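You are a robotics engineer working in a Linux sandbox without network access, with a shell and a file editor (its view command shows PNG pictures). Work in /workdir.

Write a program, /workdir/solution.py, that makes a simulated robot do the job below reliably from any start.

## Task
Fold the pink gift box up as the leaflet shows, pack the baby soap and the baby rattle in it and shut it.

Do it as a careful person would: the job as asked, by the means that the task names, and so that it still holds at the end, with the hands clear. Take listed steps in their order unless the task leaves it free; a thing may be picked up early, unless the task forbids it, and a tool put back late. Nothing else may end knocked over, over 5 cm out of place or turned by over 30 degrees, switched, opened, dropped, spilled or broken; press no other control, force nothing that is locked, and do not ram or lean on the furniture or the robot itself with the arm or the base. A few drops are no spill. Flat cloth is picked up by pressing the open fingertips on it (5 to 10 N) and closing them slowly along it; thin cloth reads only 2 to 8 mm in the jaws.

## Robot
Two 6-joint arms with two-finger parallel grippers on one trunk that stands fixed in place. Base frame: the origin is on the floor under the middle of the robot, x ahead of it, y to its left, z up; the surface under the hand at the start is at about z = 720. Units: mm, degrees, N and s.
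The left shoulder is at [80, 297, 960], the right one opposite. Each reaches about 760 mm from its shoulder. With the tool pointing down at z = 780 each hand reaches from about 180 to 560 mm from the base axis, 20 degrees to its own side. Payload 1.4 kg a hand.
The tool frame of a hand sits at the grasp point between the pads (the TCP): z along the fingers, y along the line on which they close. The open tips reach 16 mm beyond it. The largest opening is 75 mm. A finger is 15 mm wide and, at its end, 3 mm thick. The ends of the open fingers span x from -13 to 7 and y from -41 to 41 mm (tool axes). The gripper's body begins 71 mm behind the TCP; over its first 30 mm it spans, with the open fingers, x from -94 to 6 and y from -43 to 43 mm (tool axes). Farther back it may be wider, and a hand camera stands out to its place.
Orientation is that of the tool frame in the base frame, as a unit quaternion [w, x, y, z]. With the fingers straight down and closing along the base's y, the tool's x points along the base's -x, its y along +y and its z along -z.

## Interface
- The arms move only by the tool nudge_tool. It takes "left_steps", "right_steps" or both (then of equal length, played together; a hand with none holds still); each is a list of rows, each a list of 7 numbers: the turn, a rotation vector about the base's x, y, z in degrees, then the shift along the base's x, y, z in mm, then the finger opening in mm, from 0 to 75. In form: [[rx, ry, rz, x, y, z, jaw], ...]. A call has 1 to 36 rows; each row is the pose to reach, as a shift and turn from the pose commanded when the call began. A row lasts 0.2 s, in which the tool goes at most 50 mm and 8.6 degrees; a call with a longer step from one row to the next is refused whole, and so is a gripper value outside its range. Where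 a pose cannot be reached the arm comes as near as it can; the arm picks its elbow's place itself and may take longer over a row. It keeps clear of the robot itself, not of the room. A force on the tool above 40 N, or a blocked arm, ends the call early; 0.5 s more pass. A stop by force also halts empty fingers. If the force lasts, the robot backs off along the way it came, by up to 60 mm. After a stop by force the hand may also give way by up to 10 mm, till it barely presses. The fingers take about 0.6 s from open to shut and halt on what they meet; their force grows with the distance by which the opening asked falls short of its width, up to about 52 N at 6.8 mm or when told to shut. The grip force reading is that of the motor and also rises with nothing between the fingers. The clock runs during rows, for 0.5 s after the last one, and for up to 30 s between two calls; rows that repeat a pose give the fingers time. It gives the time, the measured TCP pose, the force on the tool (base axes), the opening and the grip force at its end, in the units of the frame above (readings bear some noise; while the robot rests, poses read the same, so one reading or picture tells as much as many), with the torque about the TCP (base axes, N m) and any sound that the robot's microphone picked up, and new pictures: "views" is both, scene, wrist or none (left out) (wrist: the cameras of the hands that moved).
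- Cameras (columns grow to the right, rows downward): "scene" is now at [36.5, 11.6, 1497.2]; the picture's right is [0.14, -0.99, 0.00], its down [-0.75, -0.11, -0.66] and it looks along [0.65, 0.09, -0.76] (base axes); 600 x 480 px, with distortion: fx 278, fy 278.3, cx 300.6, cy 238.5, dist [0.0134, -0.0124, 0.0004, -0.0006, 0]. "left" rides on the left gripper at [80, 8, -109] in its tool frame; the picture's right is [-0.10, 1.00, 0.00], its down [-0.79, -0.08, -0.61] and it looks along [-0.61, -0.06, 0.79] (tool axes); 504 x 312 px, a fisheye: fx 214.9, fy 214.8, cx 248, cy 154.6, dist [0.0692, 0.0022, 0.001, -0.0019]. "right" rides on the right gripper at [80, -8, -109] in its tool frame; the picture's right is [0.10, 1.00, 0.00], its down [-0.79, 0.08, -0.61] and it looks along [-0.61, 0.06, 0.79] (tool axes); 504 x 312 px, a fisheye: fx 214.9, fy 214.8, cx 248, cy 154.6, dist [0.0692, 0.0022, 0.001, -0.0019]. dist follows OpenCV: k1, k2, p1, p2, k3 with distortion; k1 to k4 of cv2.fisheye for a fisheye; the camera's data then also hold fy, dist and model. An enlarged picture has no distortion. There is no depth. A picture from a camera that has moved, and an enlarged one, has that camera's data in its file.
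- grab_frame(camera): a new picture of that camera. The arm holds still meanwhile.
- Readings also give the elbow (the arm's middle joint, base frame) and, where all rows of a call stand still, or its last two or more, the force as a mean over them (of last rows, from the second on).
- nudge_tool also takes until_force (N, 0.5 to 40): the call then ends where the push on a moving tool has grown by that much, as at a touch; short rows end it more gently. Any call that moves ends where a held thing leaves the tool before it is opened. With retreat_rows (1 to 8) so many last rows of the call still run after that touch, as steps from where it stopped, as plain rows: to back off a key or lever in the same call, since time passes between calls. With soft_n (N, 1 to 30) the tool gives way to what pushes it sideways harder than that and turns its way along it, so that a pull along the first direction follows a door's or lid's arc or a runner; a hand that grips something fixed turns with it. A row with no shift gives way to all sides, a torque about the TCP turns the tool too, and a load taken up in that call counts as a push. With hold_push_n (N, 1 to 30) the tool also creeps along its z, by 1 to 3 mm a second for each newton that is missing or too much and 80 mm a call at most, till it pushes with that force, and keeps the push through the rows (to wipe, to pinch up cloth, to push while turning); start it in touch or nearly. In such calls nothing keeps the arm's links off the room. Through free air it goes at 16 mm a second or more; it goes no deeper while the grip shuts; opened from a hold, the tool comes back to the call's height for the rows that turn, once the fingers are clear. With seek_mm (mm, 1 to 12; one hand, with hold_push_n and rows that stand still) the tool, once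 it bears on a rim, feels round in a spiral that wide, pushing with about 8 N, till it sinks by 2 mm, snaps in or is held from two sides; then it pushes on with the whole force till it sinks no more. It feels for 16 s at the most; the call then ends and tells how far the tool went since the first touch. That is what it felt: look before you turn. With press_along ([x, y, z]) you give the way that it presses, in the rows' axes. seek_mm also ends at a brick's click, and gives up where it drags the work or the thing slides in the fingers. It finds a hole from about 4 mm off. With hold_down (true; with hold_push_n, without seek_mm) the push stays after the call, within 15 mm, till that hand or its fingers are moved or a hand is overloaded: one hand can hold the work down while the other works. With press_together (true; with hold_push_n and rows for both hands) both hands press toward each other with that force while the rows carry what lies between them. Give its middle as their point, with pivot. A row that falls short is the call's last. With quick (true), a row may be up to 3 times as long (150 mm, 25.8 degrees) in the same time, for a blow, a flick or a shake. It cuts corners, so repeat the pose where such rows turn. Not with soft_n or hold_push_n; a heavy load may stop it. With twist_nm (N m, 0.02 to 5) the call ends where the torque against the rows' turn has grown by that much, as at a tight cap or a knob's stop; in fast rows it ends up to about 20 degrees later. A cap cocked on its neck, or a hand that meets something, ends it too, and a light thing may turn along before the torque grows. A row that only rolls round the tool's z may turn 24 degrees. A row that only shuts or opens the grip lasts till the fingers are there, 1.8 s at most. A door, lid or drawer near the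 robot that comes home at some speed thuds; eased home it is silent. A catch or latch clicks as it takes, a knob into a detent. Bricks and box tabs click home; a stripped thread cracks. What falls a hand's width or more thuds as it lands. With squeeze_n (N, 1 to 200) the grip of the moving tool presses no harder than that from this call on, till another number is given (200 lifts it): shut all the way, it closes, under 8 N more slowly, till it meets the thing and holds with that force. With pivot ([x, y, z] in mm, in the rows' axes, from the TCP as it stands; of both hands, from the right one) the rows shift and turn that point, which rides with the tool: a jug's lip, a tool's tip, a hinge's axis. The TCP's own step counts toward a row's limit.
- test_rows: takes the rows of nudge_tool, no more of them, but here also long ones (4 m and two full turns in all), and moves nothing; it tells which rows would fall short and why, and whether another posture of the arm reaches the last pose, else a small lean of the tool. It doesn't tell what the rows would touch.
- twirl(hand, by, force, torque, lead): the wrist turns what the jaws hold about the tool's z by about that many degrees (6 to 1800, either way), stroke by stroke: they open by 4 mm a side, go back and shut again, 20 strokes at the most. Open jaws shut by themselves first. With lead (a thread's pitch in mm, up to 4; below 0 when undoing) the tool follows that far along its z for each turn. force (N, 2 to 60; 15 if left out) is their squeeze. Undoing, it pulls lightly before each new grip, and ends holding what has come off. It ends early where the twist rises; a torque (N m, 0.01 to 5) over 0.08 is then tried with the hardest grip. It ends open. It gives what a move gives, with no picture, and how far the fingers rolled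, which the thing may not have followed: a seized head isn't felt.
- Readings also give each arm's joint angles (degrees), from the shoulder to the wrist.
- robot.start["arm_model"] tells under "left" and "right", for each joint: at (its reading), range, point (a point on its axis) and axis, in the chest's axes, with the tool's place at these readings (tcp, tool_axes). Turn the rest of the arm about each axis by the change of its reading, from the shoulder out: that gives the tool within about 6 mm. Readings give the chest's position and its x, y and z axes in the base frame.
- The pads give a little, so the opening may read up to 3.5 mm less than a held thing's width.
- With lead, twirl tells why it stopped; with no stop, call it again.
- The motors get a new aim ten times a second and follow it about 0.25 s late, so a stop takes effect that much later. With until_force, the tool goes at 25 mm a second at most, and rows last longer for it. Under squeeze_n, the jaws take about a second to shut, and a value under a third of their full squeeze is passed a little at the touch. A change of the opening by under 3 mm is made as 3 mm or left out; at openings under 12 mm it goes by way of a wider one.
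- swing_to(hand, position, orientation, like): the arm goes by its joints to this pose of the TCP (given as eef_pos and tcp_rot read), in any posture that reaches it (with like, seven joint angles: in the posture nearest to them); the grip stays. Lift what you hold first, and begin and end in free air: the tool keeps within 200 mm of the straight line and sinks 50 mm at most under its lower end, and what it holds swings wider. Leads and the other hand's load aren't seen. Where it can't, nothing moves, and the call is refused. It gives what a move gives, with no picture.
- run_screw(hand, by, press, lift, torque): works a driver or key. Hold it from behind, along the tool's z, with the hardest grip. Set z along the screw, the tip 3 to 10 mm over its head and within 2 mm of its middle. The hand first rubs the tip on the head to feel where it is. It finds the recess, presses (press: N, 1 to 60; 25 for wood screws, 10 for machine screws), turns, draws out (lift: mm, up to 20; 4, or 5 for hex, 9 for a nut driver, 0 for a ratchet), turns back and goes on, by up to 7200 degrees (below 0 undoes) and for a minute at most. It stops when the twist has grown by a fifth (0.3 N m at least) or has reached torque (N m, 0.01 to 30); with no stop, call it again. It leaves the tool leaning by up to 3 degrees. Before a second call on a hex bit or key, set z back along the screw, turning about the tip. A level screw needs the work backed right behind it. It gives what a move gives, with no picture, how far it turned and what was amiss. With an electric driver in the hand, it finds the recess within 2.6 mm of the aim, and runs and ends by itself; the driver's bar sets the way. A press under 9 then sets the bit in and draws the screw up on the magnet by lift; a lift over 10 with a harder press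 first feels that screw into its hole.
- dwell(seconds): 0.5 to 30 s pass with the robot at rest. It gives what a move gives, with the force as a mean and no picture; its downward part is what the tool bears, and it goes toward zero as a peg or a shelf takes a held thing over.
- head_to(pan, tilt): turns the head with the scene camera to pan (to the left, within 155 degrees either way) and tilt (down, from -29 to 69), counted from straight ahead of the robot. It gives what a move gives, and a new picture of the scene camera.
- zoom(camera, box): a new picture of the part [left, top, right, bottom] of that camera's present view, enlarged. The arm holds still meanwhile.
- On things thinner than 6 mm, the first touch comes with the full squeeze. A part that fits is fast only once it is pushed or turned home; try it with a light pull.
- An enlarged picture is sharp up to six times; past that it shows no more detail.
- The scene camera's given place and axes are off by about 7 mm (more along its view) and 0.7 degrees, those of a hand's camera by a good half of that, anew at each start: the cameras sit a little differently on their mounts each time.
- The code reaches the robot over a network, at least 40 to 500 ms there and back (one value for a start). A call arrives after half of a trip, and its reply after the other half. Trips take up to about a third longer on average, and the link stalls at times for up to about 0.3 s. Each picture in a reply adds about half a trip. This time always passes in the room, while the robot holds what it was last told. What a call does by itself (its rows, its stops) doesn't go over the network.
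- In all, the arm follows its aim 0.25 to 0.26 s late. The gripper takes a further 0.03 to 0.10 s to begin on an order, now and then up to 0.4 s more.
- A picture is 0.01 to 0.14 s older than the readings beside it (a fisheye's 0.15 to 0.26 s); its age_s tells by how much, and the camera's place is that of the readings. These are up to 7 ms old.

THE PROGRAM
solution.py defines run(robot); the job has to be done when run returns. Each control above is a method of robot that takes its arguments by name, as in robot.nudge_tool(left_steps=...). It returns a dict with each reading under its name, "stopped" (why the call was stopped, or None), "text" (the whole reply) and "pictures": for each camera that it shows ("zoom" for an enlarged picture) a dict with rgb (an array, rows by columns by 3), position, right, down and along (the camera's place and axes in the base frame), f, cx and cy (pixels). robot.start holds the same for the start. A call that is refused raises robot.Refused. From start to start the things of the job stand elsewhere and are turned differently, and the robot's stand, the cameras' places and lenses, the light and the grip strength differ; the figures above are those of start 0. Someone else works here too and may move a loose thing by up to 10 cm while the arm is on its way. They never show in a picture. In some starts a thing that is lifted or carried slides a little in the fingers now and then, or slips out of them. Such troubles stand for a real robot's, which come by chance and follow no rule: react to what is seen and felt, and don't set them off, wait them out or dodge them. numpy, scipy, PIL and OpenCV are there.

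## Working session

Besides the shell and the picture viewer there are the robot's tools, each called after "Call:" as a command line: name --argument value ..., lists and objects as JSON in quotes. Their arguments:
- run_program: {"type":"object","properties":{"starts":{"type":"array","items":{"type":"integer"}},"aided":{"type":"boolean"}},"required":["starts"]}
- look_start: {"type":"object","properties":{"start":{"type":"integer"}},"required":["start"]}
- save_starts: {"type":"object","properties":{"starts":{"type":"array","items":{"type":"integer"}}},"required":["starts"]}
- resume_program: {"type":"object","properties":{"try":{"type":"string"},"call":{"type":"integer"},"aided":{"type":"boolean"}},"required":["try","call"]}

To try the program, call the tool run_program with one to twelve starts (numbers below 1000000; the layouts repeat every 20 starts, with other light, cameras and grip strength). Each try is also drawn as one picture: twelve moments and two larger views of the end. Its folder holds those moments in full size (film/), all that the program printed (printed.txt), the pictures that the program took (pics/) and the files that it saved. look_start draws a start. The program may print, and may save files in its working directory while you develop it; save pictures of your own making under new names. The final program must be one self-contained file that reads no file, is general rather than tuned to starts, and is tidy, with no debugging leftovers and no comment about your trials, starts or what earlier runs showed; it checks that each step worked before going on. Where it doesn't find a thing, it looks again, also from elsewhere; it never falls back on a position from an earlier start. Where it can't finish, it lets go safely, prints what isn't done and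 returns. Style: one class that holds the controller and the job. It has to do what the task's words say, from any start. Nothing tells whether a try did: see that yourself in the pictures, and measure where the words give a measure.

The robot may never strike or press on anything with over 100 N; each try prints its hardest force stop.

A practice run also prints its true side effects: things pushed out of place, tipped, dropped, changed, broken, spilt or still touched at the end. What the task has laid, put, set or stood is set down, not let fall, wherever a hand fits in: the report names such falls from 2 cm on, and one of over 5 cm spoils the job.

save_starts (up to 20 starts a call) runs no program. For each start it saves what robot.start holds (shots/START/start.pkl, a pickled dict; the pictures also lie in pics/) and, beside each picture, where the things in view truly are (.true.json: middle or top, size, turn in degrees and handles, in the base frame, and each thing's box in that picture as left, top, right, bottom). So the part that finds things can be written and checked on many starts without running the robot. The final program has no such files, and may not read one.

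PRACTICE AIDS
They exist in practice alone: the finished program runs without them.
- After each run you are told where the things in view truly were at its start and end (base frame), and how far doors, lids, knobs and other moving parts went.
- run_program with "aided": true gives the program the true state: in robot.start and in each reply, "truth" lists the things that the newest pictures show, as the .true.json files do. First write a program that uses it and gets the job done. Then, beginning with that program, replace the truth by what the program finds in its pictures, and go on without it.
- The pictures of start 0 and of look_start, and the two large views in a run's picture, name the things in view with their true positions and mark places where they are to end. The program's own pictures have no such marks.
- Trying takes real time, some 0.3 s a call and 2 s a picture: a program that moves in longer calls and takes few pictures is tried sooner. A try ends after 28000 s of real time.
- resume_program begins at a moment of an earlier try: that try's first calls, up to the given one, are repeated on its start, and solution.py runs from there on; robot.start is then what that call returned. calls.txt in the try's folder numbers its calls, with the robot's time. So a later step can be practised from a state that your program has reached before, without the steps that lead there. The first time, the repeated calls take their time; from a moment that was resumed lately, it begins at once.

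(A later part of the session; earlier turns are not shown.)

```bash
cd /workdir; cat src/30_fold.py src/50_job.py
```

```text
    # Holding and moving the box

    def hover(self, hand, pose):
        """Swing to a pose of the box frame, and make sure from there that the box still lies as it did."""
        self.swing(hand, self.placed(pose))
        place = self.place
        self.look(hand)
        if abs(self.place - place).max() > 15:
            raise RuntimeError('the box has been moved')

    def rise(self, hand, height=100):
        """Take the load off the hand and lift it to at least this height."""
        unloaded = vary(hand.way, force=ZERO)
        self.go(hand, [unloaded, vary(unloaded, UP * max(0, TABLE + height - unloaded.p[2]))], speed=15)

    def hold(self, hand, pose):
        """Press the card to the table."""
        unloaded = vary(pose, force=ZERO)
        self.hover(hand, vary(unloaded, UP * 80))
        self.work(hand, [vary(unloaded, UP * 10)], speed=15)
        self.work(hand, [unloaded, pose], speed=3)

    def drag_blank(self, goal):
        """Press on the flat box and slide it toward the goal. To turn it takes both hands, far apart."""
        change = wrap(goal - self.place)
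        if norm(change[:2]) > 30:
            change = np.r_[capped(change[:2], 110), 0]
            choices = [[(hand, pressing((x, y), 19))] for x in (0, -35, 35) for y in (40, 0, 90, -50, 150)
                       for hand in self.hands]
        else:
            change[2] = np.clip(change[2], -20, 20)
            choices = [[(self.left, pressing(front, 17)), (self.right, pressing(back, 17))]
                       for back in ((0, 230), (-55, 195), (55, 195), (-55, 150), (0, 135))
                       for front in ((0, -150), (0, -95))]
        ends = [(place, raised_card(panel_frames(place, self.angles))) for place in (self.place, self.place + change)]
        grips = next((grips for grips in choices if all(
            self.can_reach(hand, [self.placed(vary(pose, UP * lift), place) for lift in (0, 80)], card)
            for hand, pose in grips for place, card in ends)), None)
        if grips is None:
            raise RuntimeError('no hand can reach the box')
        for hand, pose in grips:
            self.hold(hand, pose)
        pulls = {hand.name: capped(self.placed(pose, self.place + change).p - hand.way.p, 10) / 2
                 for hand, pose in grips}
        for share in (0.25, 0.5, 0.75, 1, 1, 1, 1):
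            poses = [(hand, self.placed(pose, self.place + share * change)) for hand, pose in grips]
            self.play(*[(hand, self.line(hand, [vary(pose, force=pose.force + pulls[hand.name])] * 2))
                        for hand, pose in poses])
            pulls = {hand.name: capped(pulls[hand.name] + self.shortfall(hand) * [1, 1, 0] / 7, 13)
                     for hand, _ in grips}
        self.play(*[(hand, self.line(hand, [vary(pose, force=ZERO)])) for hand, pose in poses])
        self.place = self.place + change
        for hand, _ in grips:
            self.rise(hand)
            self.park(hand)
        self.look(slack=8)

    def carry_tray(self, goal):
        """Take the box by its finished front wall and slide it to the goal."""
        self.clamp_front(0)
        self.place = goal
        self.work(self.left, [astride_front(23, 10, squeeze=9)] * 2, speed=4, turning=2)
        self.unclamp()
        self.park(self.left)
        self.look(slack=8)

    # Folding a panel with one hand

    def land(self, hand, name):
        """Set the open fingers down astride the crease and the panel; gives the inner one's inset."""
        inset = min(64, SPAN - 4 - width_to_edge(name, 0, 0, self.angles[name]))
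        self.work(hand, [straddle(name, inset, -2.2, SPAN, lift=10)], speed=20)
        self.work(hand, [straddle(name, inset, -2.2, SPAN), straddle(name, inset, -2.2, SPAN, pin=21, press=6)], 3.4)
        return inset

    def pinch_up(self, hand, name):
        """Pinch a nearly flat panel's edge and roll the hand to lift it."""
        start, length, top = self.angles[name], FOLDS[name][2], 36
        edge = width_to_edge(name, 0, 0, start)
        inset = self.land(hand, name)
        self.work(hand, [straddle(name, inset, -2.2, inset + edge, squeeze=squeeze, pin=21, press=6)
                         for squeeze in (4, 9, 9)], squeeze_n=13 if start < 6 else 10)
        inset, poses = self.opening(hand) + TIP_GAP - edge, []
        for roll in np.linspace(-2.2, top, 11)[1:]:
            slope = np.degrees(np.arcsin(min(0.707, sind(start + 2) + inset * sind(roll) / length)))
            poses.append(straddle(name, inset, roll, width_to_edge(name, inset, roll, roll + slope),
                                  squeeze=8, pin=27 - 4 * roll / top))
        self.work(hand, poses)
        self.work(hand, [straddle(name, inset, top, self.opening(hand) + TIP_GAP, pin=22),
                         straddle(name, inset, top - 8, SPAN, pin=19), straddle(name, inset, 8, SPAN, pin=17),
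                         straddle(name, inset, 8, SPAN), straddle(name, inset, 8, SPAN, lift=8)], 8, 6)

    def sweep_over(self, hand, name, bend, seconds, most_press):
        """Push a raised panel over to `bend` and hold it; tells whether the fingers' span allowed that."""
        start, top = self.angles[name], 38
        inset = self.land(hand, name)
        in_full = inset > FOLDS[name][2] + 2 or bend < 127
        if not in_full:
            bend, seconds = min(bend, 145 if inset > 44 else 126), 0
        poses = []
        for k in np.linspace(0, 1, 9):
            roll = top * max(0, (k - 0.25) / 0.75)
            angle = start + (min(bend, 90 + top) - start) * k
            poses.append(straddle(name, inset, roll, width_to_edge(name, inset, roll, angle), pin=22, press=4 * k))
        lever, over = inset * sind(top) + 1, []
        for angle in np.linspace(134, bend, 2 + int((bend - 136) / 6)) if bend > 134 else []:
            press = min(most_press, 8 + (angle - 134) * 0.67)
            x, z = lever * heading(angle) + CARD / 2 * heading(angle - 90) + [inset, -2.5]
            pose = straddle(name, inset, np.degrees(np.arctan2(z, x)), np.hypot(x, z), pin=27 - press, press=press)
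            over.append(vary(pose, force=pose.force - 0.1 * press * np.r_[FOLDS[name][1], 0]))
        self.work(hand, poses + over + (poses + over)[-1:], squeeze_n=25)
        if seconds:
            self.wait(seconds)
        self.work(hand, over[-2::-1][::2] + poses[:1:-2] + [straddle(name, inset, 0, SPAN, pin=19),
                  straddle(name, inset, 0, SPAN), straddle(name, inset, 0, SPAN, lift=8)], 10, 6)
        return in_full

    def fold_up(self, hand, name, goal, bend, seconds=0, most_press=0):
        """Fold a panel, stage by stage, till it stays at the goal's angle or more."""
        ears = [other for other, panel in PANELS.items() if panel.parent == name]
        for stage in range(11):
            if stage == 0 or hand.adrift:
                self.rise(hand)
                self.hover(hand, straddle(name, 20, -2.2, SPAN, lift=80))
            start = self.angles[name]
            if start >= goal:
                self.rise(hand)
                return
            self.unsure = {name: (start - 14, min(start + 70, 110)), **{ear: (-50, 5) for ear in ears if start > 55}}
            if start < 32:
                self.pinch_up(hand, name)
            elif self.sweep_over(hand, name, bend, seconds, most_press):
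                bend, most_press = bend + 3, most_press + 2
            self.look(hand)
        raise RuntimeError(f'the {name} does not stay up')

    # Folding the ears

    def at_ear(self, name, angle, lever, jaw, facing, skew=0):
        """The fingers either side of where an ear would be at this angle, `lever` from its crease."""
        sx, sy = np.sign(PANELS[name].outline[0])
        lean, yaw = cosd(self.angles[PANELS[name].parent]), np.clip(angle, skew, 163)
        R = tool_axes(np.cross(-UP, facing * np.array([-sx * sind(yaw), sy * cosd(yaw), 0])))
        tips = [sx * (86.5 + 42 * lean - lever * sind(angle)), sy * (63.4 + lever * cosd(angle)),
                34 + lever * sind(angle) * lean]
        return way(tips - R @ TIP, R, jaw)

    def reach_down(self, hand, name, pose):
        """Bring the fingers down round an ear; tells whether they have got there."""
        self.hover(hand, vary(pose, UP * 55))
        self.unsure = {PANELS[name].parent: (78, 98), name: (-50, 115)}
        self.work(hand, [vary(pose, UP * 55), pose], speed=12)
        return self.shortfall(hand)[2] > -8

    def fork_ear(self, hand, name):
        """Take an ear loosely between the fingers and swing it far past square.

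        The wrist cannot turn that far with a near ear that leans outward, which takes two goes.
        """
        start = self.angles[name]
        if 'left' in name:
            facing, lever, skew, bend, back = 1, 45, 0, 163, 96
        elif start < -8:
            facing, lever, skew, bend, back = 1, 45, 0, 58, 30
        else:
            facing, lever, skew, bend, back = -1, 36, 32, 163, 96

        def fork(angle, jaw):
            return self.at_ear(name, angle, lever, jaw, facing, skew)

        if self.reach_down(hand, name, fork(start, 44)):
            start = max(start, skew)
            self.work(hand, [fork(start, 6)] * 2)
            self.work(hand, [fork(angle, 6) for angle in np.r_[np.linspace(start, bend, 10), bend, bend,
                                                               np.linspace(bend, back, 6)]], 12, 7.5)
            self.work(hand, [fork(back - 12, 26)], turning=7.5)

    def pinch_ear(self, hand, name, bend):
        """Take the corner between an ear and its side in the fingers and squeeze it together."""
        def pinch(angle, reach):
            half = 90 - angle / 2
            jaw = min(OPEN, 2 * reach * sind(half) + CARD / cosd(half) - TIP_GAP)
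            return self.at_ear(name, 180 - half, reach * cosd(half) - 6, jaw, 1 if 'left' in name else -1)

        start = self.angles[name]
        if self.reach_down(hand, name, vary(pinch(start, 26), jaw=OPEN)):
            poses = [pinch(*stage) for stage in np.linspace((start, 30), (bend, 42), 10)]
            self.work(hand, poses + poses[-1:], squeeze_n=25)
            self.work(hand, poses[-2:0:-2] + [vary(pinch(85, 26), jaw=OPEN)], 10, 6)

    def fold_ear(self, hand, name):
        bend = 158
        for _ in range(7):
            if self.angles[name] > 85:
                return
            if self.angles[name] < 62:
                self.fork_ear(hand, name)
            else:
                self.pinch_ear(hand, name, bend)
                bend = min(bend + 5, 172)
            self.rise(hand, 105)
            self.look(hand)
        raise RuntimeError(f'the {name} does not stay in')

    def square_side(self, name):
        """Hold a side upright for a while; its crease creeps to where it is held."""
        hand = self.left
        for push in (1, 2.5, 4):
            if self.angles[name] < 89:
                poses = [vary(straddle(name, inset, 0, 30, lift=lift), [0, 35, 0])
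                         for inset, lift in ((15, 85), (15, 35), (28.5 + push, 35))]
                self.hover(hand, poses[0])
                self.unsure = {name: (78, 98)}
                self.work(hand, poses[1:2], speed=15)
                self.work(hand, poses[2:], speed=3)
                self.wait(8)
                self.work(hand, poses[1::-1], speed=12)
                self.look(hand)

    # Folding the front wall

    def push_over(self):
        """Wedge a finger under the inner wall, stand it up with the front wall and tip it over the ears."""
        hand, top, inner = self.left, self.angles['top'], self.angles['inner']

        def push(front, top, inner, overlap, force):
            edge, along, normal = along_panels((front, 53.2), (top, 6.7), (inner, 51.1))
            if front + top + inner < 45:
                along, normal = heading(135), heading(45)
            return profile(np.maximum(edge - overlap * along - 2 * normal, [-np.inf, 5]), 45, 46.2, force * normal)

        edge = along_panels((self.angles['front'], 53.2), (top, 6.7), (inner, 51.1))[0][0]
        self.hover(hand, profile((edge - 25, 70), 45, 46.2))
        self.unsure = ROLLED
        self.work(hand, [profile((edge - 15, 7), 45, 46.2)], speed=15)
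        self.work(hand, [profile((edge - 5, 5), 45, 46.2), push(0, top, inner, 12, 0.5)], speed=4)
        self.work(hand, [push(front, top, inner, overlap, force)
                         for front, overlap, force in ((8, 14, 2), (16, 17, 2.5), (30, 22, 3))])
        self.work(hand, [push(front, top, inner, 26, 3.3) for front in (45, 60, 75, 90)])
        self.work(hand, [push(90, angle, inner, 26, 9) for angle in np.linspace(top, 90, 7)])
        self.work(hand, [push(90, 90, inner + 15, 26, 9)] * 6)
        self.work(hand, [push(front, angle, inner, 26, force) for front, angle, force
                         in ((90, 70, 5), (90, 45, 2), (70, 45, 1), (45, 45, 0), (30, 45, 0))], speed=10)

    def roll_over(self):
        """Stand the front wall up, draw the inner wall down against it and keep the two squeezed together."""
        hand = self.left

        def fingers(outer, inner, force=(0, 0)):
            y, z = np.subtract(inner, outer)
            pose = profile(outer, np.degrees(np.arctan2(z, y)), np.hypot(y, z), force, at=int(outer[1] > 35))
            return vary(pose, [-20, 0, 0])

        def pushing(outer, force=(0, 0)):
            return fingers(outer, outer + SPAN * heading(45), force)

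        self.swing(hand, self.placed(pushing((-140, 60))))
        self.angles.update(front=90, top=82, inner=98)
        self.unsure = ROLLED
        self.work(hand, [pushing((-118, 22)), pushing((-100, 24), (2, 1)), pushing((-92, 29), (3, 2)),
                         pushing((-80, 36), (5, 2)), pushing((-69, 40), (7, 0))])
        self.work(hand, [fingers((-68.2, 36), (-26, 72), (6.5, 0)), fingers((-68.2, 36), (-27, 57), (4, -3))],
                  squeeze_n=45)
        self.work(hand, [fingers((-68.2, 34), (-30, 43), (3, -5)), fingers((-68.2, 30), (-35, 30), (3, -7))])
        self.work(hand, [fingers((-68.2, 27), (-37, 27), (3, -5))] * 2)
        self.set_jaw(hand, 22)
        self.work(hand, [fingers((-68.2, 27), (-45, 27), (2, 0))])
        self.set_jaw(hand, 0, 5)
        self.work(hand, [vary(fingers((-68.2, 27), (-58, 27), (0, -8)), jaw=0)] * 2)

    def press_tabs(self):
        """Prop the inner wall with the right hand, so that the left can tip outward and bear down on its top."""
        left, right = self.hands

        def prop(back, force=(0, 0)):
            return moved(profile(np.array([0, 14]) - back * heading(-46), 44, 5.2, force, at=0, end=-1),
                         (20, -53, 0), -15)

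        def cap(lean, gap, force):
            z = np.interp(lean, [0, 30], [27, 35])
            pose = profile((-68.2, z), lean, 9.7 * cosd(lean) + (58.5 - z) * sind(lean) + gap, force, at=0)
            return vary(pose, [-20, 0, 0])

        def together(caps, props):
            self.play((left, self.line(left, map(self.placed, caps))), (right, self.line(right, map(self.placed, props))))

        free = vary(right.way, force=ZERO)
        self.go(right, [free, vary(free, -110 * free.R[:, 2])], speed=12)
        self.work(right, [prop(125)], 12, 7)
        self.work(right, [prop(15)], speed=12)
        self.work(right, [prop(0), prop(0, (4, 0))], speed=4)
        together([vary(cap(0, 0, (15, -3)), jaw=0)] * 2, [prop(0, (15, 0))] * 2)
        self.set_jaw(left, 15, 3)
        self.work(left, [cap(lean, 7, (15, 0)) for lean in (15, 30, 45)])
        self.work(left, [cap(45, 2, (15, 0))])
        together([cap(45, 2, (16, -27))] * 3, [prop(0, (16, -8))] * 3)
        self.set_jaw(left, 18, 4)
        self.wait(1)
        together([cap(45, 8, (0, 0))] * 2, [prop(0)] * 2)
        together([vary(cap(45, 8, (0, 0)), [0, -45, 55])], [prop(125)])

    # Raising the back wall and the lid

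    def lift_lid(self):
        """Take the lid by its flap and lift it, so that a finger fits under it afterwards."""
        hand, flap = self.right, self.angles['flap']

        def grip(back, width, lift=0, force=0):
            lean = max(-18, 90 - back - flap)
            point, _, normal = along_panels((back, 175.9), (90 - back - lean, 22 + lift))
            return profile(point - normal * width / 2, lean, width, force * heading(90 - back), at=0, end=-1)

        start = self.angles['back']
        self.hover(hand, grip(start, 35, 45))
        self.unsure = {'back': (0, 45), 'lid': (0, 20)}
        self.work(hand, [grip(start, 35), grip(start, 2.4), grip(start, 2.4)], speed=12, squeeze_n=25)
        self.work(hand, [grip(back, 2.4, force=0.7 + back / 90) for back in np.r_[np.linspace(start, 50, 6), [50] * 3]],
                  16, 6)
        self.work(hand, [grip(35, 2.4), grip(20, 2.4), grip(20, 35), grip(20, 35, 45)], 16, 6)
        self.work(hand, [profile((-290, 140), 20, 5.2, end=-1)], speed=20)
        self.look(hand)

    def raise_back(self):
        """Wedge the fingers under the lid and push it up till the back wall meets the ears."""
        hand, start, lid = self.right, self.angles['back'], self.angles['lid']

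        def fingers(upper_tip, force):
            return profile(upper_tip - 5.2 * heading(55), 55, 5.2, force, at=0, end=-1)

        def wedge(back, overlap, force, gap=0):
            tip = along_panels((back, 53.1), (lid, 122.8))[0] - overlap * heading(126) - 3 * heading(36) - [gap, 0]
            return fingers(np.maximum(tip, [-np.inf, 8.5]), force * heading(36))

        def push(back, force, bent=0, gap=0):
            point, _, normal = along_panels((back, 53.1), (lid + bent, 85))
            return fingers(point - normal * (3 + gap), force * normal)

        self.swing(hand, self.placed(vary(wedge(start, 16, 0, 45), UP * 50)))
        self.unsure = {'back': (0, 65), 'lid': (0, 50)}
        self.work(hand, [wedge(start, 16, 0, 25), wedge(start, 16, 0)], speed=8)
        self.work(hand, [wedge(start + 6, 20, 1), wedge(start + 14, 26, 1.4), wedge(max(40, start + 20), 33, 1.6),
                         wedge(max(54, start + 25), 33, 1.8)], speed=8)
        self.work(hand, [push(back, 2.2) for back in (65, 75, 85, 90)] + [push(90, 2.6, bent=8)], speed=10)
        self.wait(5)
        self.work(hand, [push(80, 1.5), push(65, 0.5), push(54, 0), push(44, 0, gap=50)], speed=12)

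    def clamp_front(self, force):
        """Grip the front wall and bear down, against the tipping that raising the lid brings."""
        self.hover(self.left, astride_front(85, 36))
        self.work(self.left, [astride_front(22, 36)], speed=15)
        self.work(self.left, [astride_front(22, 10, squeeze=9)] * 2, squeeze_n=40)
        self.work(self.left, [vary(astride_front(22, 10, squeeze=9), force=-UP * force, at=TIP - [0, 45, 0])])

    def unclamp(self):
        unloaded = vary(self.left.way, force=ZERO)
        self.go(self.left, [unloaded, unloaded, vary(unloaded, jaw=36)])
        self.rise(self.left, 110)

    # The job

    def centre_box(self, slack=(16, 25, 4)):
        """Slide the box to the workplace unless it lies near enough."""
        for _ in range(7):
            if (abs(wrap(self.place - WORKPLACE)) < slack).all():
                return
            (self.carry_tray if self.angles['front'] > 84 else self.drag_blank)(WORKPLACE)
        raise RuntimeError('the box does not follow the hands')

    def get_bearings(self):
        self.calibrate_scene()
        self.calibrate(4)

    def make_room(self):
        """Lay the things aside, out of the way of the blank and of the hands that fold it."""
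        for thing in self.things:
            for _ in range(5):
                self.locate(thing)
                if abs(thing.place[1]) > 345:
                    break
                self.carry(thing, into_box=False)
            else:
                raise RuntimeError(f'the {thing.name} is still in the way')

    def lay_out_blank(self):
        self.look(slack=8)
        self.centre_box((10, 12, 3))
        self.calibrate(len(SURVEY))

    def fold_sides(self):
        """Fold up both sides. The inner wall is lifted a little first, so that a finger fits under it later."""
        for name, *how in (('inner', 7, 124), ('right side', 88, 158, 6, 17), ('left side', 88, 158, 6, 17)):
            self.look()
            if self.angles[name] < how[0]:
                self.centre_box()
                self.fold_up(self.left, name, *how)
        self.park(self.left)

    def fold_ears(self):
        """Fold in the ears at each end with one hand, while the other holds the box."""
        for end, hand, holder, spot in (
                ('back', self.right, self.left, pressing((0, -95), 17, turn(x=28) @ tool_axes([0, -1, 0]))),
                ('front', self.left, self.right, pressing((0, 200), 16, jaw=OPEN))):
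            self.look()
            self.centre_box()
            self.hold(holder, spot)
            for side in ('right', 'left'):
                self.fold_ear(hand, f'{side} {end} ear')
            self.park(hand)
            self.rise(holder)
            self.park(holder)

    def fold_front(self):
        """Raise the front wall, roll it over the ears and make sure that its tabs have clicked home."""
        self.look()
        self.hold(self.right, pressing((11, 22), 20, turn(z=14) @ tool_axes([-1, 0, 0]) @ turn(y=28)))
        self.heard = ''
        if self.angles['front'] < 20:
            self.push_over()
        self.roll_over()
        self.press_tabs()
        self.park(self.right)
        self.park(self.left)
        self.look()
        if 'click' not in self.heard or self.angles['front'] < 84:
            raise RuntimeError('the tabs have not clicked home')
        self.angles.update(dict.fromkeys(('front', 'right side', 'left side', 'right front ear', 'left front ear'), 90),
                           top=82, inner=98)

    def fold_wings_and_flap(self):
        for name, *how in (('right wing', 86, 158, 5, 10), ('left wing', 86, 158, 5, 10), ('flap', 55, 107, 7)):
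            self.look()
            if self.angles[name] < how[0]:
                self.centre_box((14, 20, 3))
                self.fold_up(self.right, name, *how)
                self.park(self.right)

    def fold_back(self):
        """Raise the back wall. It springs back half way till the shut lid holds it."""
        self.look()
        self.centre_box((10, 12, 3))
        self.clamp_front(10)
        if self.angles['back'] + self.angles['lid'] < 10:
            self.lift_lid()
        self.raise_back()
        self.unclamp()
        self.park(self.left)
        self.park(self.right)
        self.look()
        if self.angles['back'] < 28:
            raise RuntimeError('the back wall has not come up')

    def pack(self):
        for _ in range(8):
            self.look()
            for thing in self.things:
                self.locate(thing)
            outside = [thing for thing in self.things if not self.is_packed(thing)]
            if not outside:
                return
            self.carry(outside[0], into_box=True)
        raise RuntimeError('the things do not lie in the box')

    def shut(self):
        """Lower the lid, tuck its flap in and press it home; then see that it stays so by itself."""
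        self.look()
        if self.angles['back'] + self.angles['lid'] < 174:
            self.centre_box()
            self.lower_lid()
            self.look(self.left)
            self.check_pin()
            self.tuck_flap()
            self.look(self.left)
            if self.angles['flap'] < 78:
                raise RuntimeError('the flap has stayed outside')
            self.press_lid()
            self.park(self.left)
            self.park(self.right)
        self.wait(10)
        self.unsure = {'back': (40, 92), 'lid': (0, 96)}
        self.look()
        if self.angles['back'] + self.angles['lid'] < 174:
            raise RuntimeError('the lid does not stay shut')

    def let_go(self):
        """From wherever the hands are: lower what they still carry, open them a little and draw them back."""
        for hand in self.hands:
            hand.q = self.readings(hand)
            hand.way = way(*true_pose(hand, hand.q), hand.way.jaw)
            hand.aim = hand.q, hand.way.jaw
        for hand in self.hands:
            loaded, hand.loaded = hand.loaded, False
            with suppress(RuntimeError, self.robot.Refused):
                if loaded and self.opening(hand) > 8:
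                    self.go(hand, [vary(hand.way, UP * (TABLE + 21 - hand.way.p[2]))], until_force=12)
            with suppress(RuntimeError, self.robot.Refused):
                hand.q = self.readings(hand)
                hand.way = way(*true_pose(hand, hand.q), min(OPEN, self.opening(hand) + 14))
                self.set_jaw(hand, hand.way.jaw, 4)
                if hand.way.p[2] < TABLE + 170:
                    self.go(hand, [vary(hand.way, -40 * hand.way.R[:, 2])])
                    self.rise(hand, 130)
        for hand in self.hands:
            with suppress(RuntimeError, self.robot.Refused):
                self.park(hand)

    def run(self):
        steps = {'find the box': self.get_bearings, 'make room': self.make_room, 'lay out the blank': self.lay_out_blank,
                 'fold up the sides': self.fold_sides, 'fold in the ears': self.fold_ears,
                 'lock the front wall': self.fold_front, 'fold the wings and the flap': self.fold_wings_and_flap,
                 'raise the back wall': self.fold_back, 'pack the things': self.pack, 'shut the lid': self.shut}
        for number, (name, step) in enumerate(steps.items()):
            for _ in range(5):
                try:
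                    step()
                    break
                except (RuntimeError, self.robot.Refused) as trouble:
                    print(f'Trouble in the step "{name}": {trouble}')
                    self.let_go()
            else:
                print('Not done:', '; '.join(list(steps)[number:]))
                return
        print('The box is folded, packed and shut.')


def run(robot):
    GiftBoxJob(robot).run()
```

```bash
cd /workdir; cat src/20_sight.py src/40_pack.py
```

```text
    # Seeing the box

    def camera(self, hand=None, window=None):
        """A new picture of a hand's camera or else the scene camera, with its calibrated place."""
        name = hand.name if hand else 'scene'
        if window is None:
            picture = self.robot.grab_frame(camera=name)['pictures'][name]
        else:
            picture = self.robot.zoom(camera=name, box=[int(v) for v in window])['pictures']['zoom']
        if hand:
            p, R = self.felt_pose(hand)
            p, R = p + R @ hand.mount[0], R @ hand.mount[1]
        else:
            p = picture['position'] + self.head_shift
            R = self.head_turn @ squared_up([picture[key] for key in ('right', 'down', 'along')])
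        return self.developed(picture, p, R, hand)

    @staticmethod
    def developed(picture, p, R, hand):
        """A camera with its picture's pinkness and the part that no black gripper hides."""
        rgb = cv2.GaussianBlur(picture['rgb'].astype(np.float32), (0, 0), 0.8)
        pink, bright = rgb @ np.float32([1, -2, 1]), rgb.max(2)
        black = (bright < 0.37 * np.percentile(bright, 85)) & (pink < 12)
        black = cv2.morphologyEx(black.astype(np.uint8), cv2.MORPH_OPEN, np.ones((6, 6), np.uint8))
        clear = 1 - cv2.dilate(black, np.ones((7, 7), np.uint8), borderValue=1).astype(np.float32)
        return SimpleNamespace(p=p, R=R, lens=picture, rgb=rgb, pink=pink, clear=clear, hand=hand)

    def close_up(self, points, margin=8):
        """An enlarged scene picture that holds the points."""
        pixels = project(self.overview, np.reshape(points, (-1, 3)))
        middle, half = (pixels.max(0) + pixels.min(0)) / 2, np.ptp(pixels, axis=0) / 2 + margin
        size = np.array(self.overview.pink.shape[::-1])
        half = size * np.clip(max(half / size), 1 / 12, 1 / 2)
        middle = np.clip(middle, half, size - half)
        return self.camera(window=np.r_[middle - half, middle + half])

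    def find_box(self, camera):
        """Search the table for the box's outline; gives its x, y and turn, and how well it fits."""
        step, reach = 4.0, 320
        grid = table_grid((150 - reach, 700 + reach), (-400 - reach, 400 + reach), step, CARD)
        pixels = project(camera, grid)
        pink = sample(np.clip(camera.pink / PINK - 1, -1, 1) * camera.clear, pixels)
        pink *= (grid - camera.p) @ camera.R[:, 2] > 0
        guess = self.place if self.place is not None else [400, 0]
        best = -np.inf, None
        for yaw in range(0, 360, 3):
            shape = np.zeros((int(2 * reach / step),) * 2, np.uint8)
            for points in corners(panel_frames([*guess[:2], yaw], self.angles)):
                rays = points - camera.p
                shadow = camera.p + rays * (TABLE + CARD - camera.p[2]) / rays[:, 2:]
                cells = (shadow[:, :2] - guess[:2] + reach) / step
                cv2.fillPoly(shape, [np.round(cells[:, ::-1]).astype(np.int32)], 1)
            template = 2 * shape.astype(np.float32) - cv2.dilate(shape, np.ones((13, 13), np.uint8))
            score = cv2.matchTemplate(pink, template, cv2.TM_CCORR) / abs(template).sum()
            cell = np.unravel_index(score.argmax(), score.shape)
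            if score[cell] > best[0]:
                best = score[cell], np.r_[grid[cell][:2] + reach, yaw]
        return best[1], best[0]

    def fit(self, cameras, reaches, slack, loose=(), camera_slack=None):
        """Fit the box's place, its angles and the cameras' places to the cut edges in the pictures.

        `slack` is how far the box may be from where it is thought to be, `loose` the same for
        panels' angles, `camera_slack` for the cameras (mm, degrees). Gives the share of the
        edges in view that were found, and the information on all unknowns.
        """
        loose = dict(loose)
        spread = [slack, slack, slack / 2] + [loose.get(name, 0.01) for name in PANELS]
        for camera in cameras:
            spread += list(np.repeat(camera_slack or ((1.5, 0.4) if camera.hand else (0.01, 0.001)), 3))
        prior, moved, first = 1 / np.square(spread), np.zeros(len(spread)), 3 + len(PANELS)
        for reach in reaches:
            frames = panel_frames(self.place, self.angles)
            blocks, misses, looked = [], [], 0
            for k, camera in enumerate(cameras):
                points, number, pixels, normals, found = match_edges(camera, frames, reach)
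                points, number, pixels, normals = (v[found] for v in (points, number, pixels, normals))
                miss, *shifted = (((project(camera, points + shift) - pixels) * normals).sum(1)
                                  for shift in np.r_[[ZERO], np.eye(3) * 0.01])
                slope = (np.array(shifted) - miss).T / 0.01
                block = np.zeros((len(miss), len(spread)))
                block[:, :2] = slope[:, :2]
                block[:, 2] = np.radians(np.cross(points - frames[1][0], slope)[:, 2])
                for j, (panel, R, t) in enumerate(zip(PANELS.values(), *frames)):
                    moment = np.cross(points - R @ panel.pivot - t, slope) @ R @ panel.axis
                    block[:, 3 + j] = np.radians(moment) * MOVES[number, j]
                block[:, first + 6 * k:][:, :6] = -np.c_[slope, np.radians(np.cross(points - camera.p, slope))]
                blocks.append(block)
                misses.append(miss)
                looked += len(found)
            J, miss, scale, step = np.vstack(blocks), np.concatenate(misses), max(0.6, reach / 4), 0 * moved
            for _ in range(5):
                weight = 0.25 / (scale ** 2 + (miss + J @ step) ** 2)
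                information = J.T @ (J * weight[:, None]) + np.diag(prior)
                step = -np.linalg.solve(information, J.T @ (weight * miss) + prior * moved)
            moved += step
            self.place = self.place + step[:3]
            self.angles = {name: angle + change for (name, angle), change in zip(self.angles.items(), step[3:])}
            for camera, change in zip(cameras, step[first:].reshape(-1, 6)):
                camera.p, camera.R = camera.p + change[:3], turn(*change[3:]) @ camera.R
        return np.sum(abs(miss + J @ step) < 1) / max(looked, 20), information

    def scan(self, cameras, unsure):
        """Try each unsure panel at all angles in its range, and keep the one that the pictures bear out."""
        for name, (low, high) in unsure.items():
            later = [k for k, other in enumerate(PANELS) if other in unsure and name in lineage(other)[1:]]
            own = MOVES[:, list(PANELS).index(name)] & ~MOVES[:, later].any(1)
            wanted = own[EDGES[:, 0].astype(int)]

            def support(angle):
                frames = panel_frames(self.place, {**self.angles, name: angle})
                return sum(edge_support(camera, frames, wanted) for camera in cameras)

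            self.angles[name] = max(np.arange(low, high + 1, 2.0), key=support)

    def track(self, cameras, slack):
        """Bring the box's place and its unsure angles up to date; tells whether the pictures agree."""
        loose = {name: 3 for name, angle in self.angles.items() if abs(angle) > 1 or name in self.unsure}
        known = {name: angle for name, angle in self.angles.items() if name not in self.unsure}
        before = self.place, dict(self.angles)
        self.fit(cameras, (3 * slack, 2 * slack, 6, 4), slack, {**loose, **dict.fromkeys(self.unsure, 40)})
        self.angles.update(known)
        self.scan(cameras, self.unsure)
        found = self.fit(cameras, (5, 3, 2, 2), slack, loose)[0] > 0.4
        if found:
            self.angles.update(known)
            self.unsure = {}
        else:
            self.place, self.angles = before
        return found

    def box_close_up(self, margin=8):
        return self.close_up(np.vstack(corners(panel_frames(self.place, self.angles))), margin)

    def look(self, hand=None, slack=4):
        """Measure the box anew, with the panels for which `self.unsure` gives a range of angles."""
        self.wait(0.5)
        if self.track([self.box_close_up()] + ([self.camera(hand)] if hand else []), slack):
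            return
        self.place, _ = self.find_box(self.camera())
        if not self.track([self.box_close_up(20)], 6):
            raise RuntimeError('the box is not to be seen as it should be')

    # Calibrating the cameras and the arms on the flat blank

    def calibrate_scene(self):
        for hand in self.hands:
            self.park(hand)
        self.reply = self.robot.head_to(pan=0, tilt=62)
        self.wait(0.5)
        self.overview = self.camera()
        self.place, score = self.find_box(self.overview)
        if score < 0.4:
            raise RuntimeError('the flat box is not to be seen')
        camera = self.box_close_up()
        p, R = camera.p, camera.R
        self.fit([camera], (10, 6, 4, 2, 2), 20, camera_slack=(6, 0.6))
        self.head_turn, self.head_shift = camera.R @ R.T, camera.p - p

    def survey(self, hand):
        """Note where the hand's camera truly is at these readings, by what it sees of the blank."""
        camera, place = self.camera(hand), self.place
        if not hand.views:
            seen, _ = self.find_box(camera)
            about = turn(z=place[2] - seen[2])
            camera.p, camera.R = about @ (camera.p - [*seen[:2], 0]) + [*place[:2], 0], about @ camera.R
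        share, information = self.fit([camera], (20, 14, 10, 6, 4, 3, 2, 2), 0.01, camera_slack=(20, 4))
        if share > 0.5:
            spread = np.linalg.inv(information)[-6:, -6:] + np.diag([0.5] * 3 + [0.02] * 3)
            hand.views.append(SimpleNamespace(q=self.felt_joints(hand), p=camera.p, R=camera.R,
                                              weight=np.linalg.cholesky(np.linalg.inv(spread)).T))
            if len(hand.views) < 3:
                self.calibrate_hands()

    def sight_fingertips(self, hand):
        """Note where the hand's camera sees the ends of its own open fingers."""
        picture = self.robot.zoom(camera=hand.name, box=[168, 100, 328, 200])['pictures']['zoom']
        bright = cv2.GaussianBlur(picture['rgb'].max(2).astype(np.float32), (0, 0), 0.8)
        dark = bright < (np.percentile(bright, 5) + np.median(bright[:len(bright) // 4])) / 2
        dark = cv2.morphologyEx(dark.astype(np.uint8), cv2.MORPH_OPEN, np.ones((3, 3), np.uint8))
        _, labels, sizes, _ = cv2.connectedComponentsWithStats(dark)
        ends = []
        for label in np.argsort(-sizes[1:, cv2.CC_STAT_AREA])[:2] + 1:
            rows, columns = np.nonzero(labels == label)
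            ends.append([columns[rows <= rows.min() + 4].mean(), rows.min()])
        if len(ends) == 2:
            hand.tips.append((np.array(sorted(ends)) - [picture['cx'], picture['cy']]) / picture['f'])

    def calibrate_hands(self):
        """Solve for the arms' errors, the cameras' mounts and the scene camera's error on the table."""
        middle = np.array([*self.place[:2], 0])
        spread = [0.6] * 3 + [2.5] * 3 + [15] * 3 + [0.3, 0.5, 0.3] + [4] * 3 + [0.4] * 3

        def mount(hand, change):
            return hand.given_mount[0] + change[:3], hand.given_mount[1] @ turn(*change[3:])

        @cache
        def hand_misfit(number, own, scene):
            hand, own = self.hands[number], np.array(own)
            about, shift = turn(z=scene[2]), np.r_[scene[:2], 0]
            seat, tilt = mount(hand, own[12:])
            q = np.mean([view.q for view in hand.views] or [hand.home], 0)
            misses = [own / spread, (true_pose(hand, q, own[:12])[0] - forward(hand, q)[0]) / 5]
            if hand.tips:
                rays = (FINGERTIPS - seat) @ tilt
                misses.append((rays[:, :2] / rays[:, 2:] - np.median(hand.tips, 0)).ravel() / 0.002)
            for view in hand.views:
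                p, R = true_pose(hand, view.q, own[:12])
                misses.append(view.weight @ np.r_[p + R @ seat - about @ (view.p - middle) - middle - shift,
                                                  turn_of(R @ tilt @ (about @ view.R).T)])
            return np.concatenate(misses)

        def misfit(unknowns):
            return np.concatenate([unknowns[36:] / [12, 12, 0.7]] + [
                hand_misfit(k, tuple(unknowns[18 * k:][:18]), tuple(unknowns[36:])) for k in (0, 1)])

        unknowns = least_squares(misfit, np.zeros(39), loss='soft_l1', f_scale=2, ftol=1e-3,
                                 x_scale=spread * 2 + [12, 12, 0.7]).x
        about, shift = turn(z=unknowns[38]), np.r_[unknowns[36:38], 0]
        for hand, own in zip(self.hands, unknowns[:36].reshape(2, 18)):
            hand.error, hand.mount = own[:12], mount(hand, own[12:])
            hand.way = way(*true_pose(hand, hand.q), hand.way.jaw)
            for view in hand.views:
                view.p, view.R = about @ (view.p - middle) + middle + shift, about @ view.R
        eye = self.overview.lens['position']
        self.head_shift = about @ (eye + self.head_shift - middle) + middle + shift - eye
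        self.head_turn = about @ self.head_turn
        self.place = self.place + unknowns[36:]

    def calibrate(self, views):
        for hand in self.hands:
            for x, y, z, yaw, roll, pitch in SURVEY[:views]:
                R = turn(z=yaw * hand.side) @ DOWN @ turn(y=-pitch) @ turn(x=roll * hand.side)
                self.swing(hand, way([x, y * hand.side, TABLE + z], R, OPEN))
                self.wait(0.5)
                if len(hand.tips) < 3:
                    self.sight_fingertips(hand)
                self.survey(hand)
            self.park(hand)
        self.calibrate_hands()

    # Finding and carrying the things

    @staticmethod
    def find_thing(camera, thing, middle, reach):
        """Search a square of the table for the round mark on a thing, then for its outline round the mark."""
        grid = table_grid(*np.add.outer(middle, [-reach, reach]), 1, THINGS_TOP)
        pixels = project(camera, grid)
        rgb = sample(camera.rgb, pixels)
        tint = thing.tint(*np.moveaxis(rgb, 2, 0)) / (rgb.max(2) + 1)
        tint[sample(camera.clear, pixels) < 0.99] = np.nan
        inner, outer = (np.array([np.roll(tint, np.round(radius * heading(angle)).astype(int), (0, 1))
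                                  for angle in range(0, 360, 20)]) for radius in thing.mark + np.array([-2.5, 2.5]))
        contrast = np.sort(np.nan_to_num(inner - outer), 0)[2:9].mean(0)
        x, y, _ = grid[np.unravel_index(contrast.argmax(), contrast.shape)]
        if contrast.max() < 0.13:
            return False
        probes = thing.outline[:, 1:3] + np.array([-2, 2])[:, None, None] * thing.outline[:, 5:]

        def support(yaw):
            pixels = project(camera, laid_at(probes, (x, y, yaw), thing.rim))
            inside, outside = sample(camera.rgb, pixels)
            step = np.linalg.norm(inside - outside, axis=1) / (np.linalg.norm(inside, axis=1) + 1)
            return np.mean(np.tanh(step / 0.15) * sample(camera.clear, pixels).min(0))

        thing.place = np.array([x, y, max(range(-180, 180), key=support)])
        return True

    def locate(self, thing):
        """Find a thing with the scene camera; failing that, with the hands' cameras from above."""
        side = thing.hand.side
        squares = [] if thing.place is None else [(thing.place[:2], 120)]
        for middle, reach in squares + [((490, y * side), 270) for y in (300, 0, -300)]:
            camera = self.close_up(laid_at(reach * np.array(list(product((-1, 1), repeat=2))), (*middle, 0), 0))
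            if self.find_thing(camera, thing, middle, reach):
                return
        for hand, y in product(self.hands[::side], (400, 160)):
            self.swing(hand, way([370, y * hand.side, TABLE + 240], DOWN, OPEN))
            self.wait(0.5)
            found = self.find_thing(self.camera(hand), thing, (470, y * hand.side), 270)
            self.park(hand)
            if found:
                return
        raise RuntimeError(f'the {thing.name} is not to be seen')

    def is_packed(self, thing):
        outline = laid_at(thing.outline[:, 1:3], thing.place, 0) - [*self.place[:2], TABLE]
        x, y, _ = (outline @ turn(z=self.place[2])).T
        return abs(x).max() < 76 and y.min() > -55 and y.max() < 63

    def seats(self, thing):
        return [(*laid_at(np.array(seat[:2]), self.place, 0)[:2], self.place[2] + seat[2]) for seat in thing.seats]

    def stands(self, thing):
        """Ways to lay a thing down on the barest spot of table beside the workplace."""
        side, step = thing.hand.side, 3
        grid = table_grid((260, 540), (310, 490), step) * [1, side, 1]
        camera = self.close_up(grid)
        pixels = project(camera, grid)
        rgb = sample(camera.rgb, pixels)
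        hue = rgb / (rgb.sum(2, keepdims=True) + 1)
        odd = (abs(hue - np.median(hue, (0, 1))).sum(2) > 0.07) | (sample(camera.clear, pixels) < 0.5)
        cost = cv2.blur(odd.astype(np.float32), (35, 45))
        cost += np.hypot(grid[..., 0] - 400, grid[..., 1] - 390 * side) / 2000
        inner = np.s_[22:-22, 22:-22]
        x, y, _ = grid[inner].reshape(-1, 3)[cost[inner].argmin()]
        offset = (thing.outline[:, 2].min() + thing.outline[:, 2].max()) / 2
        return [(*laid_at(np.array([0, -offset]), (x, y, yaw), 0)[:2], yaw)
                for yaw in (90, -90, 60, 120, -60, -120, 30, 150, -30, -150, 0, 180)]

    def plan_carry(self, thing, goals):
        """A grip, a goal and a height to carry at with which the hand stays in reach and clear of all else.

        Tall things may stand behind this one, so the hand does not reach much beyond it.
        """
        hand, start = thing.hand, thing.place
        obstacles = np.vstack([raised_card(panel_frames(self.place, self.angles))] + [
            laid_at(other.outline[:, 1:3], other.place, THINGS_TOP + CARD)
            for other in self.things if other is not thing and other.place is not None])
        farthest = max(540, laid_at(thing.outline[:, 1:3], start, 0)[:, 0].max() + 30)
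        for roll, pitch, (y, yaw, width) in product((0, 9, -9), (10, 0, 22, 34, 45, -15), thing.grips):
            R = turn(z=yaw) @ tool_axes([1, 0, 0]) @ turn(y=-pitch) @ turn(x=roll)
            height = 2.5 + 6 * abs(sind(pitch)) + (width + 12) / 2 * abs(sind(roll))
            grip = way([0, y, height] - R @ TIP, R, width + 12)
            pick = self.placed(vary(grip, jaw=min(OPEN, width + 26)), start)
            if (hull(pick) @ [1, 0, -0.3]).max() + 0.3 * TABLE > farthest or not self.can_reach(hand, [pick], obstacles):
                continue
            for goal in goals:
                put = self.placed(grip, goal)
                under = np.linspace(pick.p[:2], put.p[:2], 12)
                near = np.linalg.norm(obstacles[:, None, :2] - under, axis=2).min(1) < 100
                lift = UP * (obstacles[near, 2].max(initial=TABLE + 10) + 22 - TABLE)
                if self.can_reach(hand, [put, vary(put, lift), vary(pick, lift)], obstacles):
                    return SimpleNamespace(grip=grip, width=width, goal=goal, lift=lift)
        return None

    def touch_down(self, hand, pose, force):
        """Lower the hand till it bears on something; gives how far above the pose that is."""
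        self.go(hand, [vary(pose, UP * 8)], speed=10)
        self.go(hand, [vary(pose, force=-UP * force)] * 2, speed=3)
        return -self.shortfall(hand)[2]

    def pick_up(self, thing, plan):
        """Look at the thing once more from close by, grip it and lift it; tells whether it was still there."""
        hand, seen = thing.hand, thing.place
        pick = self.placed(vary(plan.grip, jaw=OPEN), seen)
        above = vary(pick, plan.lift if plan.lift[2] > 110 else -110 * pick.R[:, 2])
        self.swing(hand, vary(above, [min(0, 400 - above.p[0]), 0, max(0, TABLE + 150 - above.p[2])]))
        self.go(hand, [above], speed=15)
        self.wait(0.5)
        if not self.find_thing(self.camera(hand), thing, seen[:2], 70) or abs(wrap(thing.place - seen)).max() > 20:
            return False
        pick = self.placed(vary(plan.grip, jaw=min(OPEN, plan.width + 26)), thing.place)
        self.go(hand, [vary(pick, UP * min(60, above.p[2] - pick.p[2]))], speed=15)
        floor = self.touch_down(hand, vary(pick, -UP * 2.5), 8)
        if floor > 10:
            raise RuntimeError(f'the fingers have not got down beside the {thing.name}')
        self.go(hand, [vary(pick, UP * floor)] * 2)
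        self.set_jaw(hand, 0, squeeze_n=thing.squeeze)
        self.set_jaw(hand, 0, 4)
        self.check_grip(thing, plan)
        hand.loaded = True
        self.go(hand, [vary(hand.way, UP * 15)], speed=4)
        self.go(hand, [vary(pick, plan.lift, jaw=0)], speed=12)
        self.check_grip(thing, plan)
        return True

    def check_grip(self, thing, plan):
        if abs(self.opening(thing.hand) - plan.width) > 6:
            raise RuntimeError(f'the {thing.name} is not between the fingers')

    def put_down(self, thing, plan):
        hand, put = thing.hand, self.placed(vary(plan.grip, jaw=0), plan.goal)
        self.swing(hand, vary(put, plan.lift))
        self.check_grip(thing, plan)
        floor = self.touch_down(hand, put, 4)
        self.go(hand, [vary(put, UP * (floor - 1))] * 2)
        hand.loaded, thing.place = False, np.array(plan.goal)
        self.set_jaw(hand, plan.grip.jaw, 4)
        self.go(hand, [vary(hand.way, UP * 25)], speed=5)
        self.go(hand, [vary(put, UP * max(70, plan.lift[2]), jaw=plan.grip.jaw)], speed=15)

    def carry(self, thing, into_box):
        """Move a thing into the box if that is asked and one grip will do, or else to a stand."""
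        plan = into_box and self.plan_carry(thing, self.seats(thing)) or self.plan_carry(thing, self.stands(thing))
        if not plan:
            raise RuntimeError(f'the {thing.name} is out of reach')
        if self.pick_up(thing, plan):
            self.put_down(thing, plan)
        self.park(thing.hand)
```

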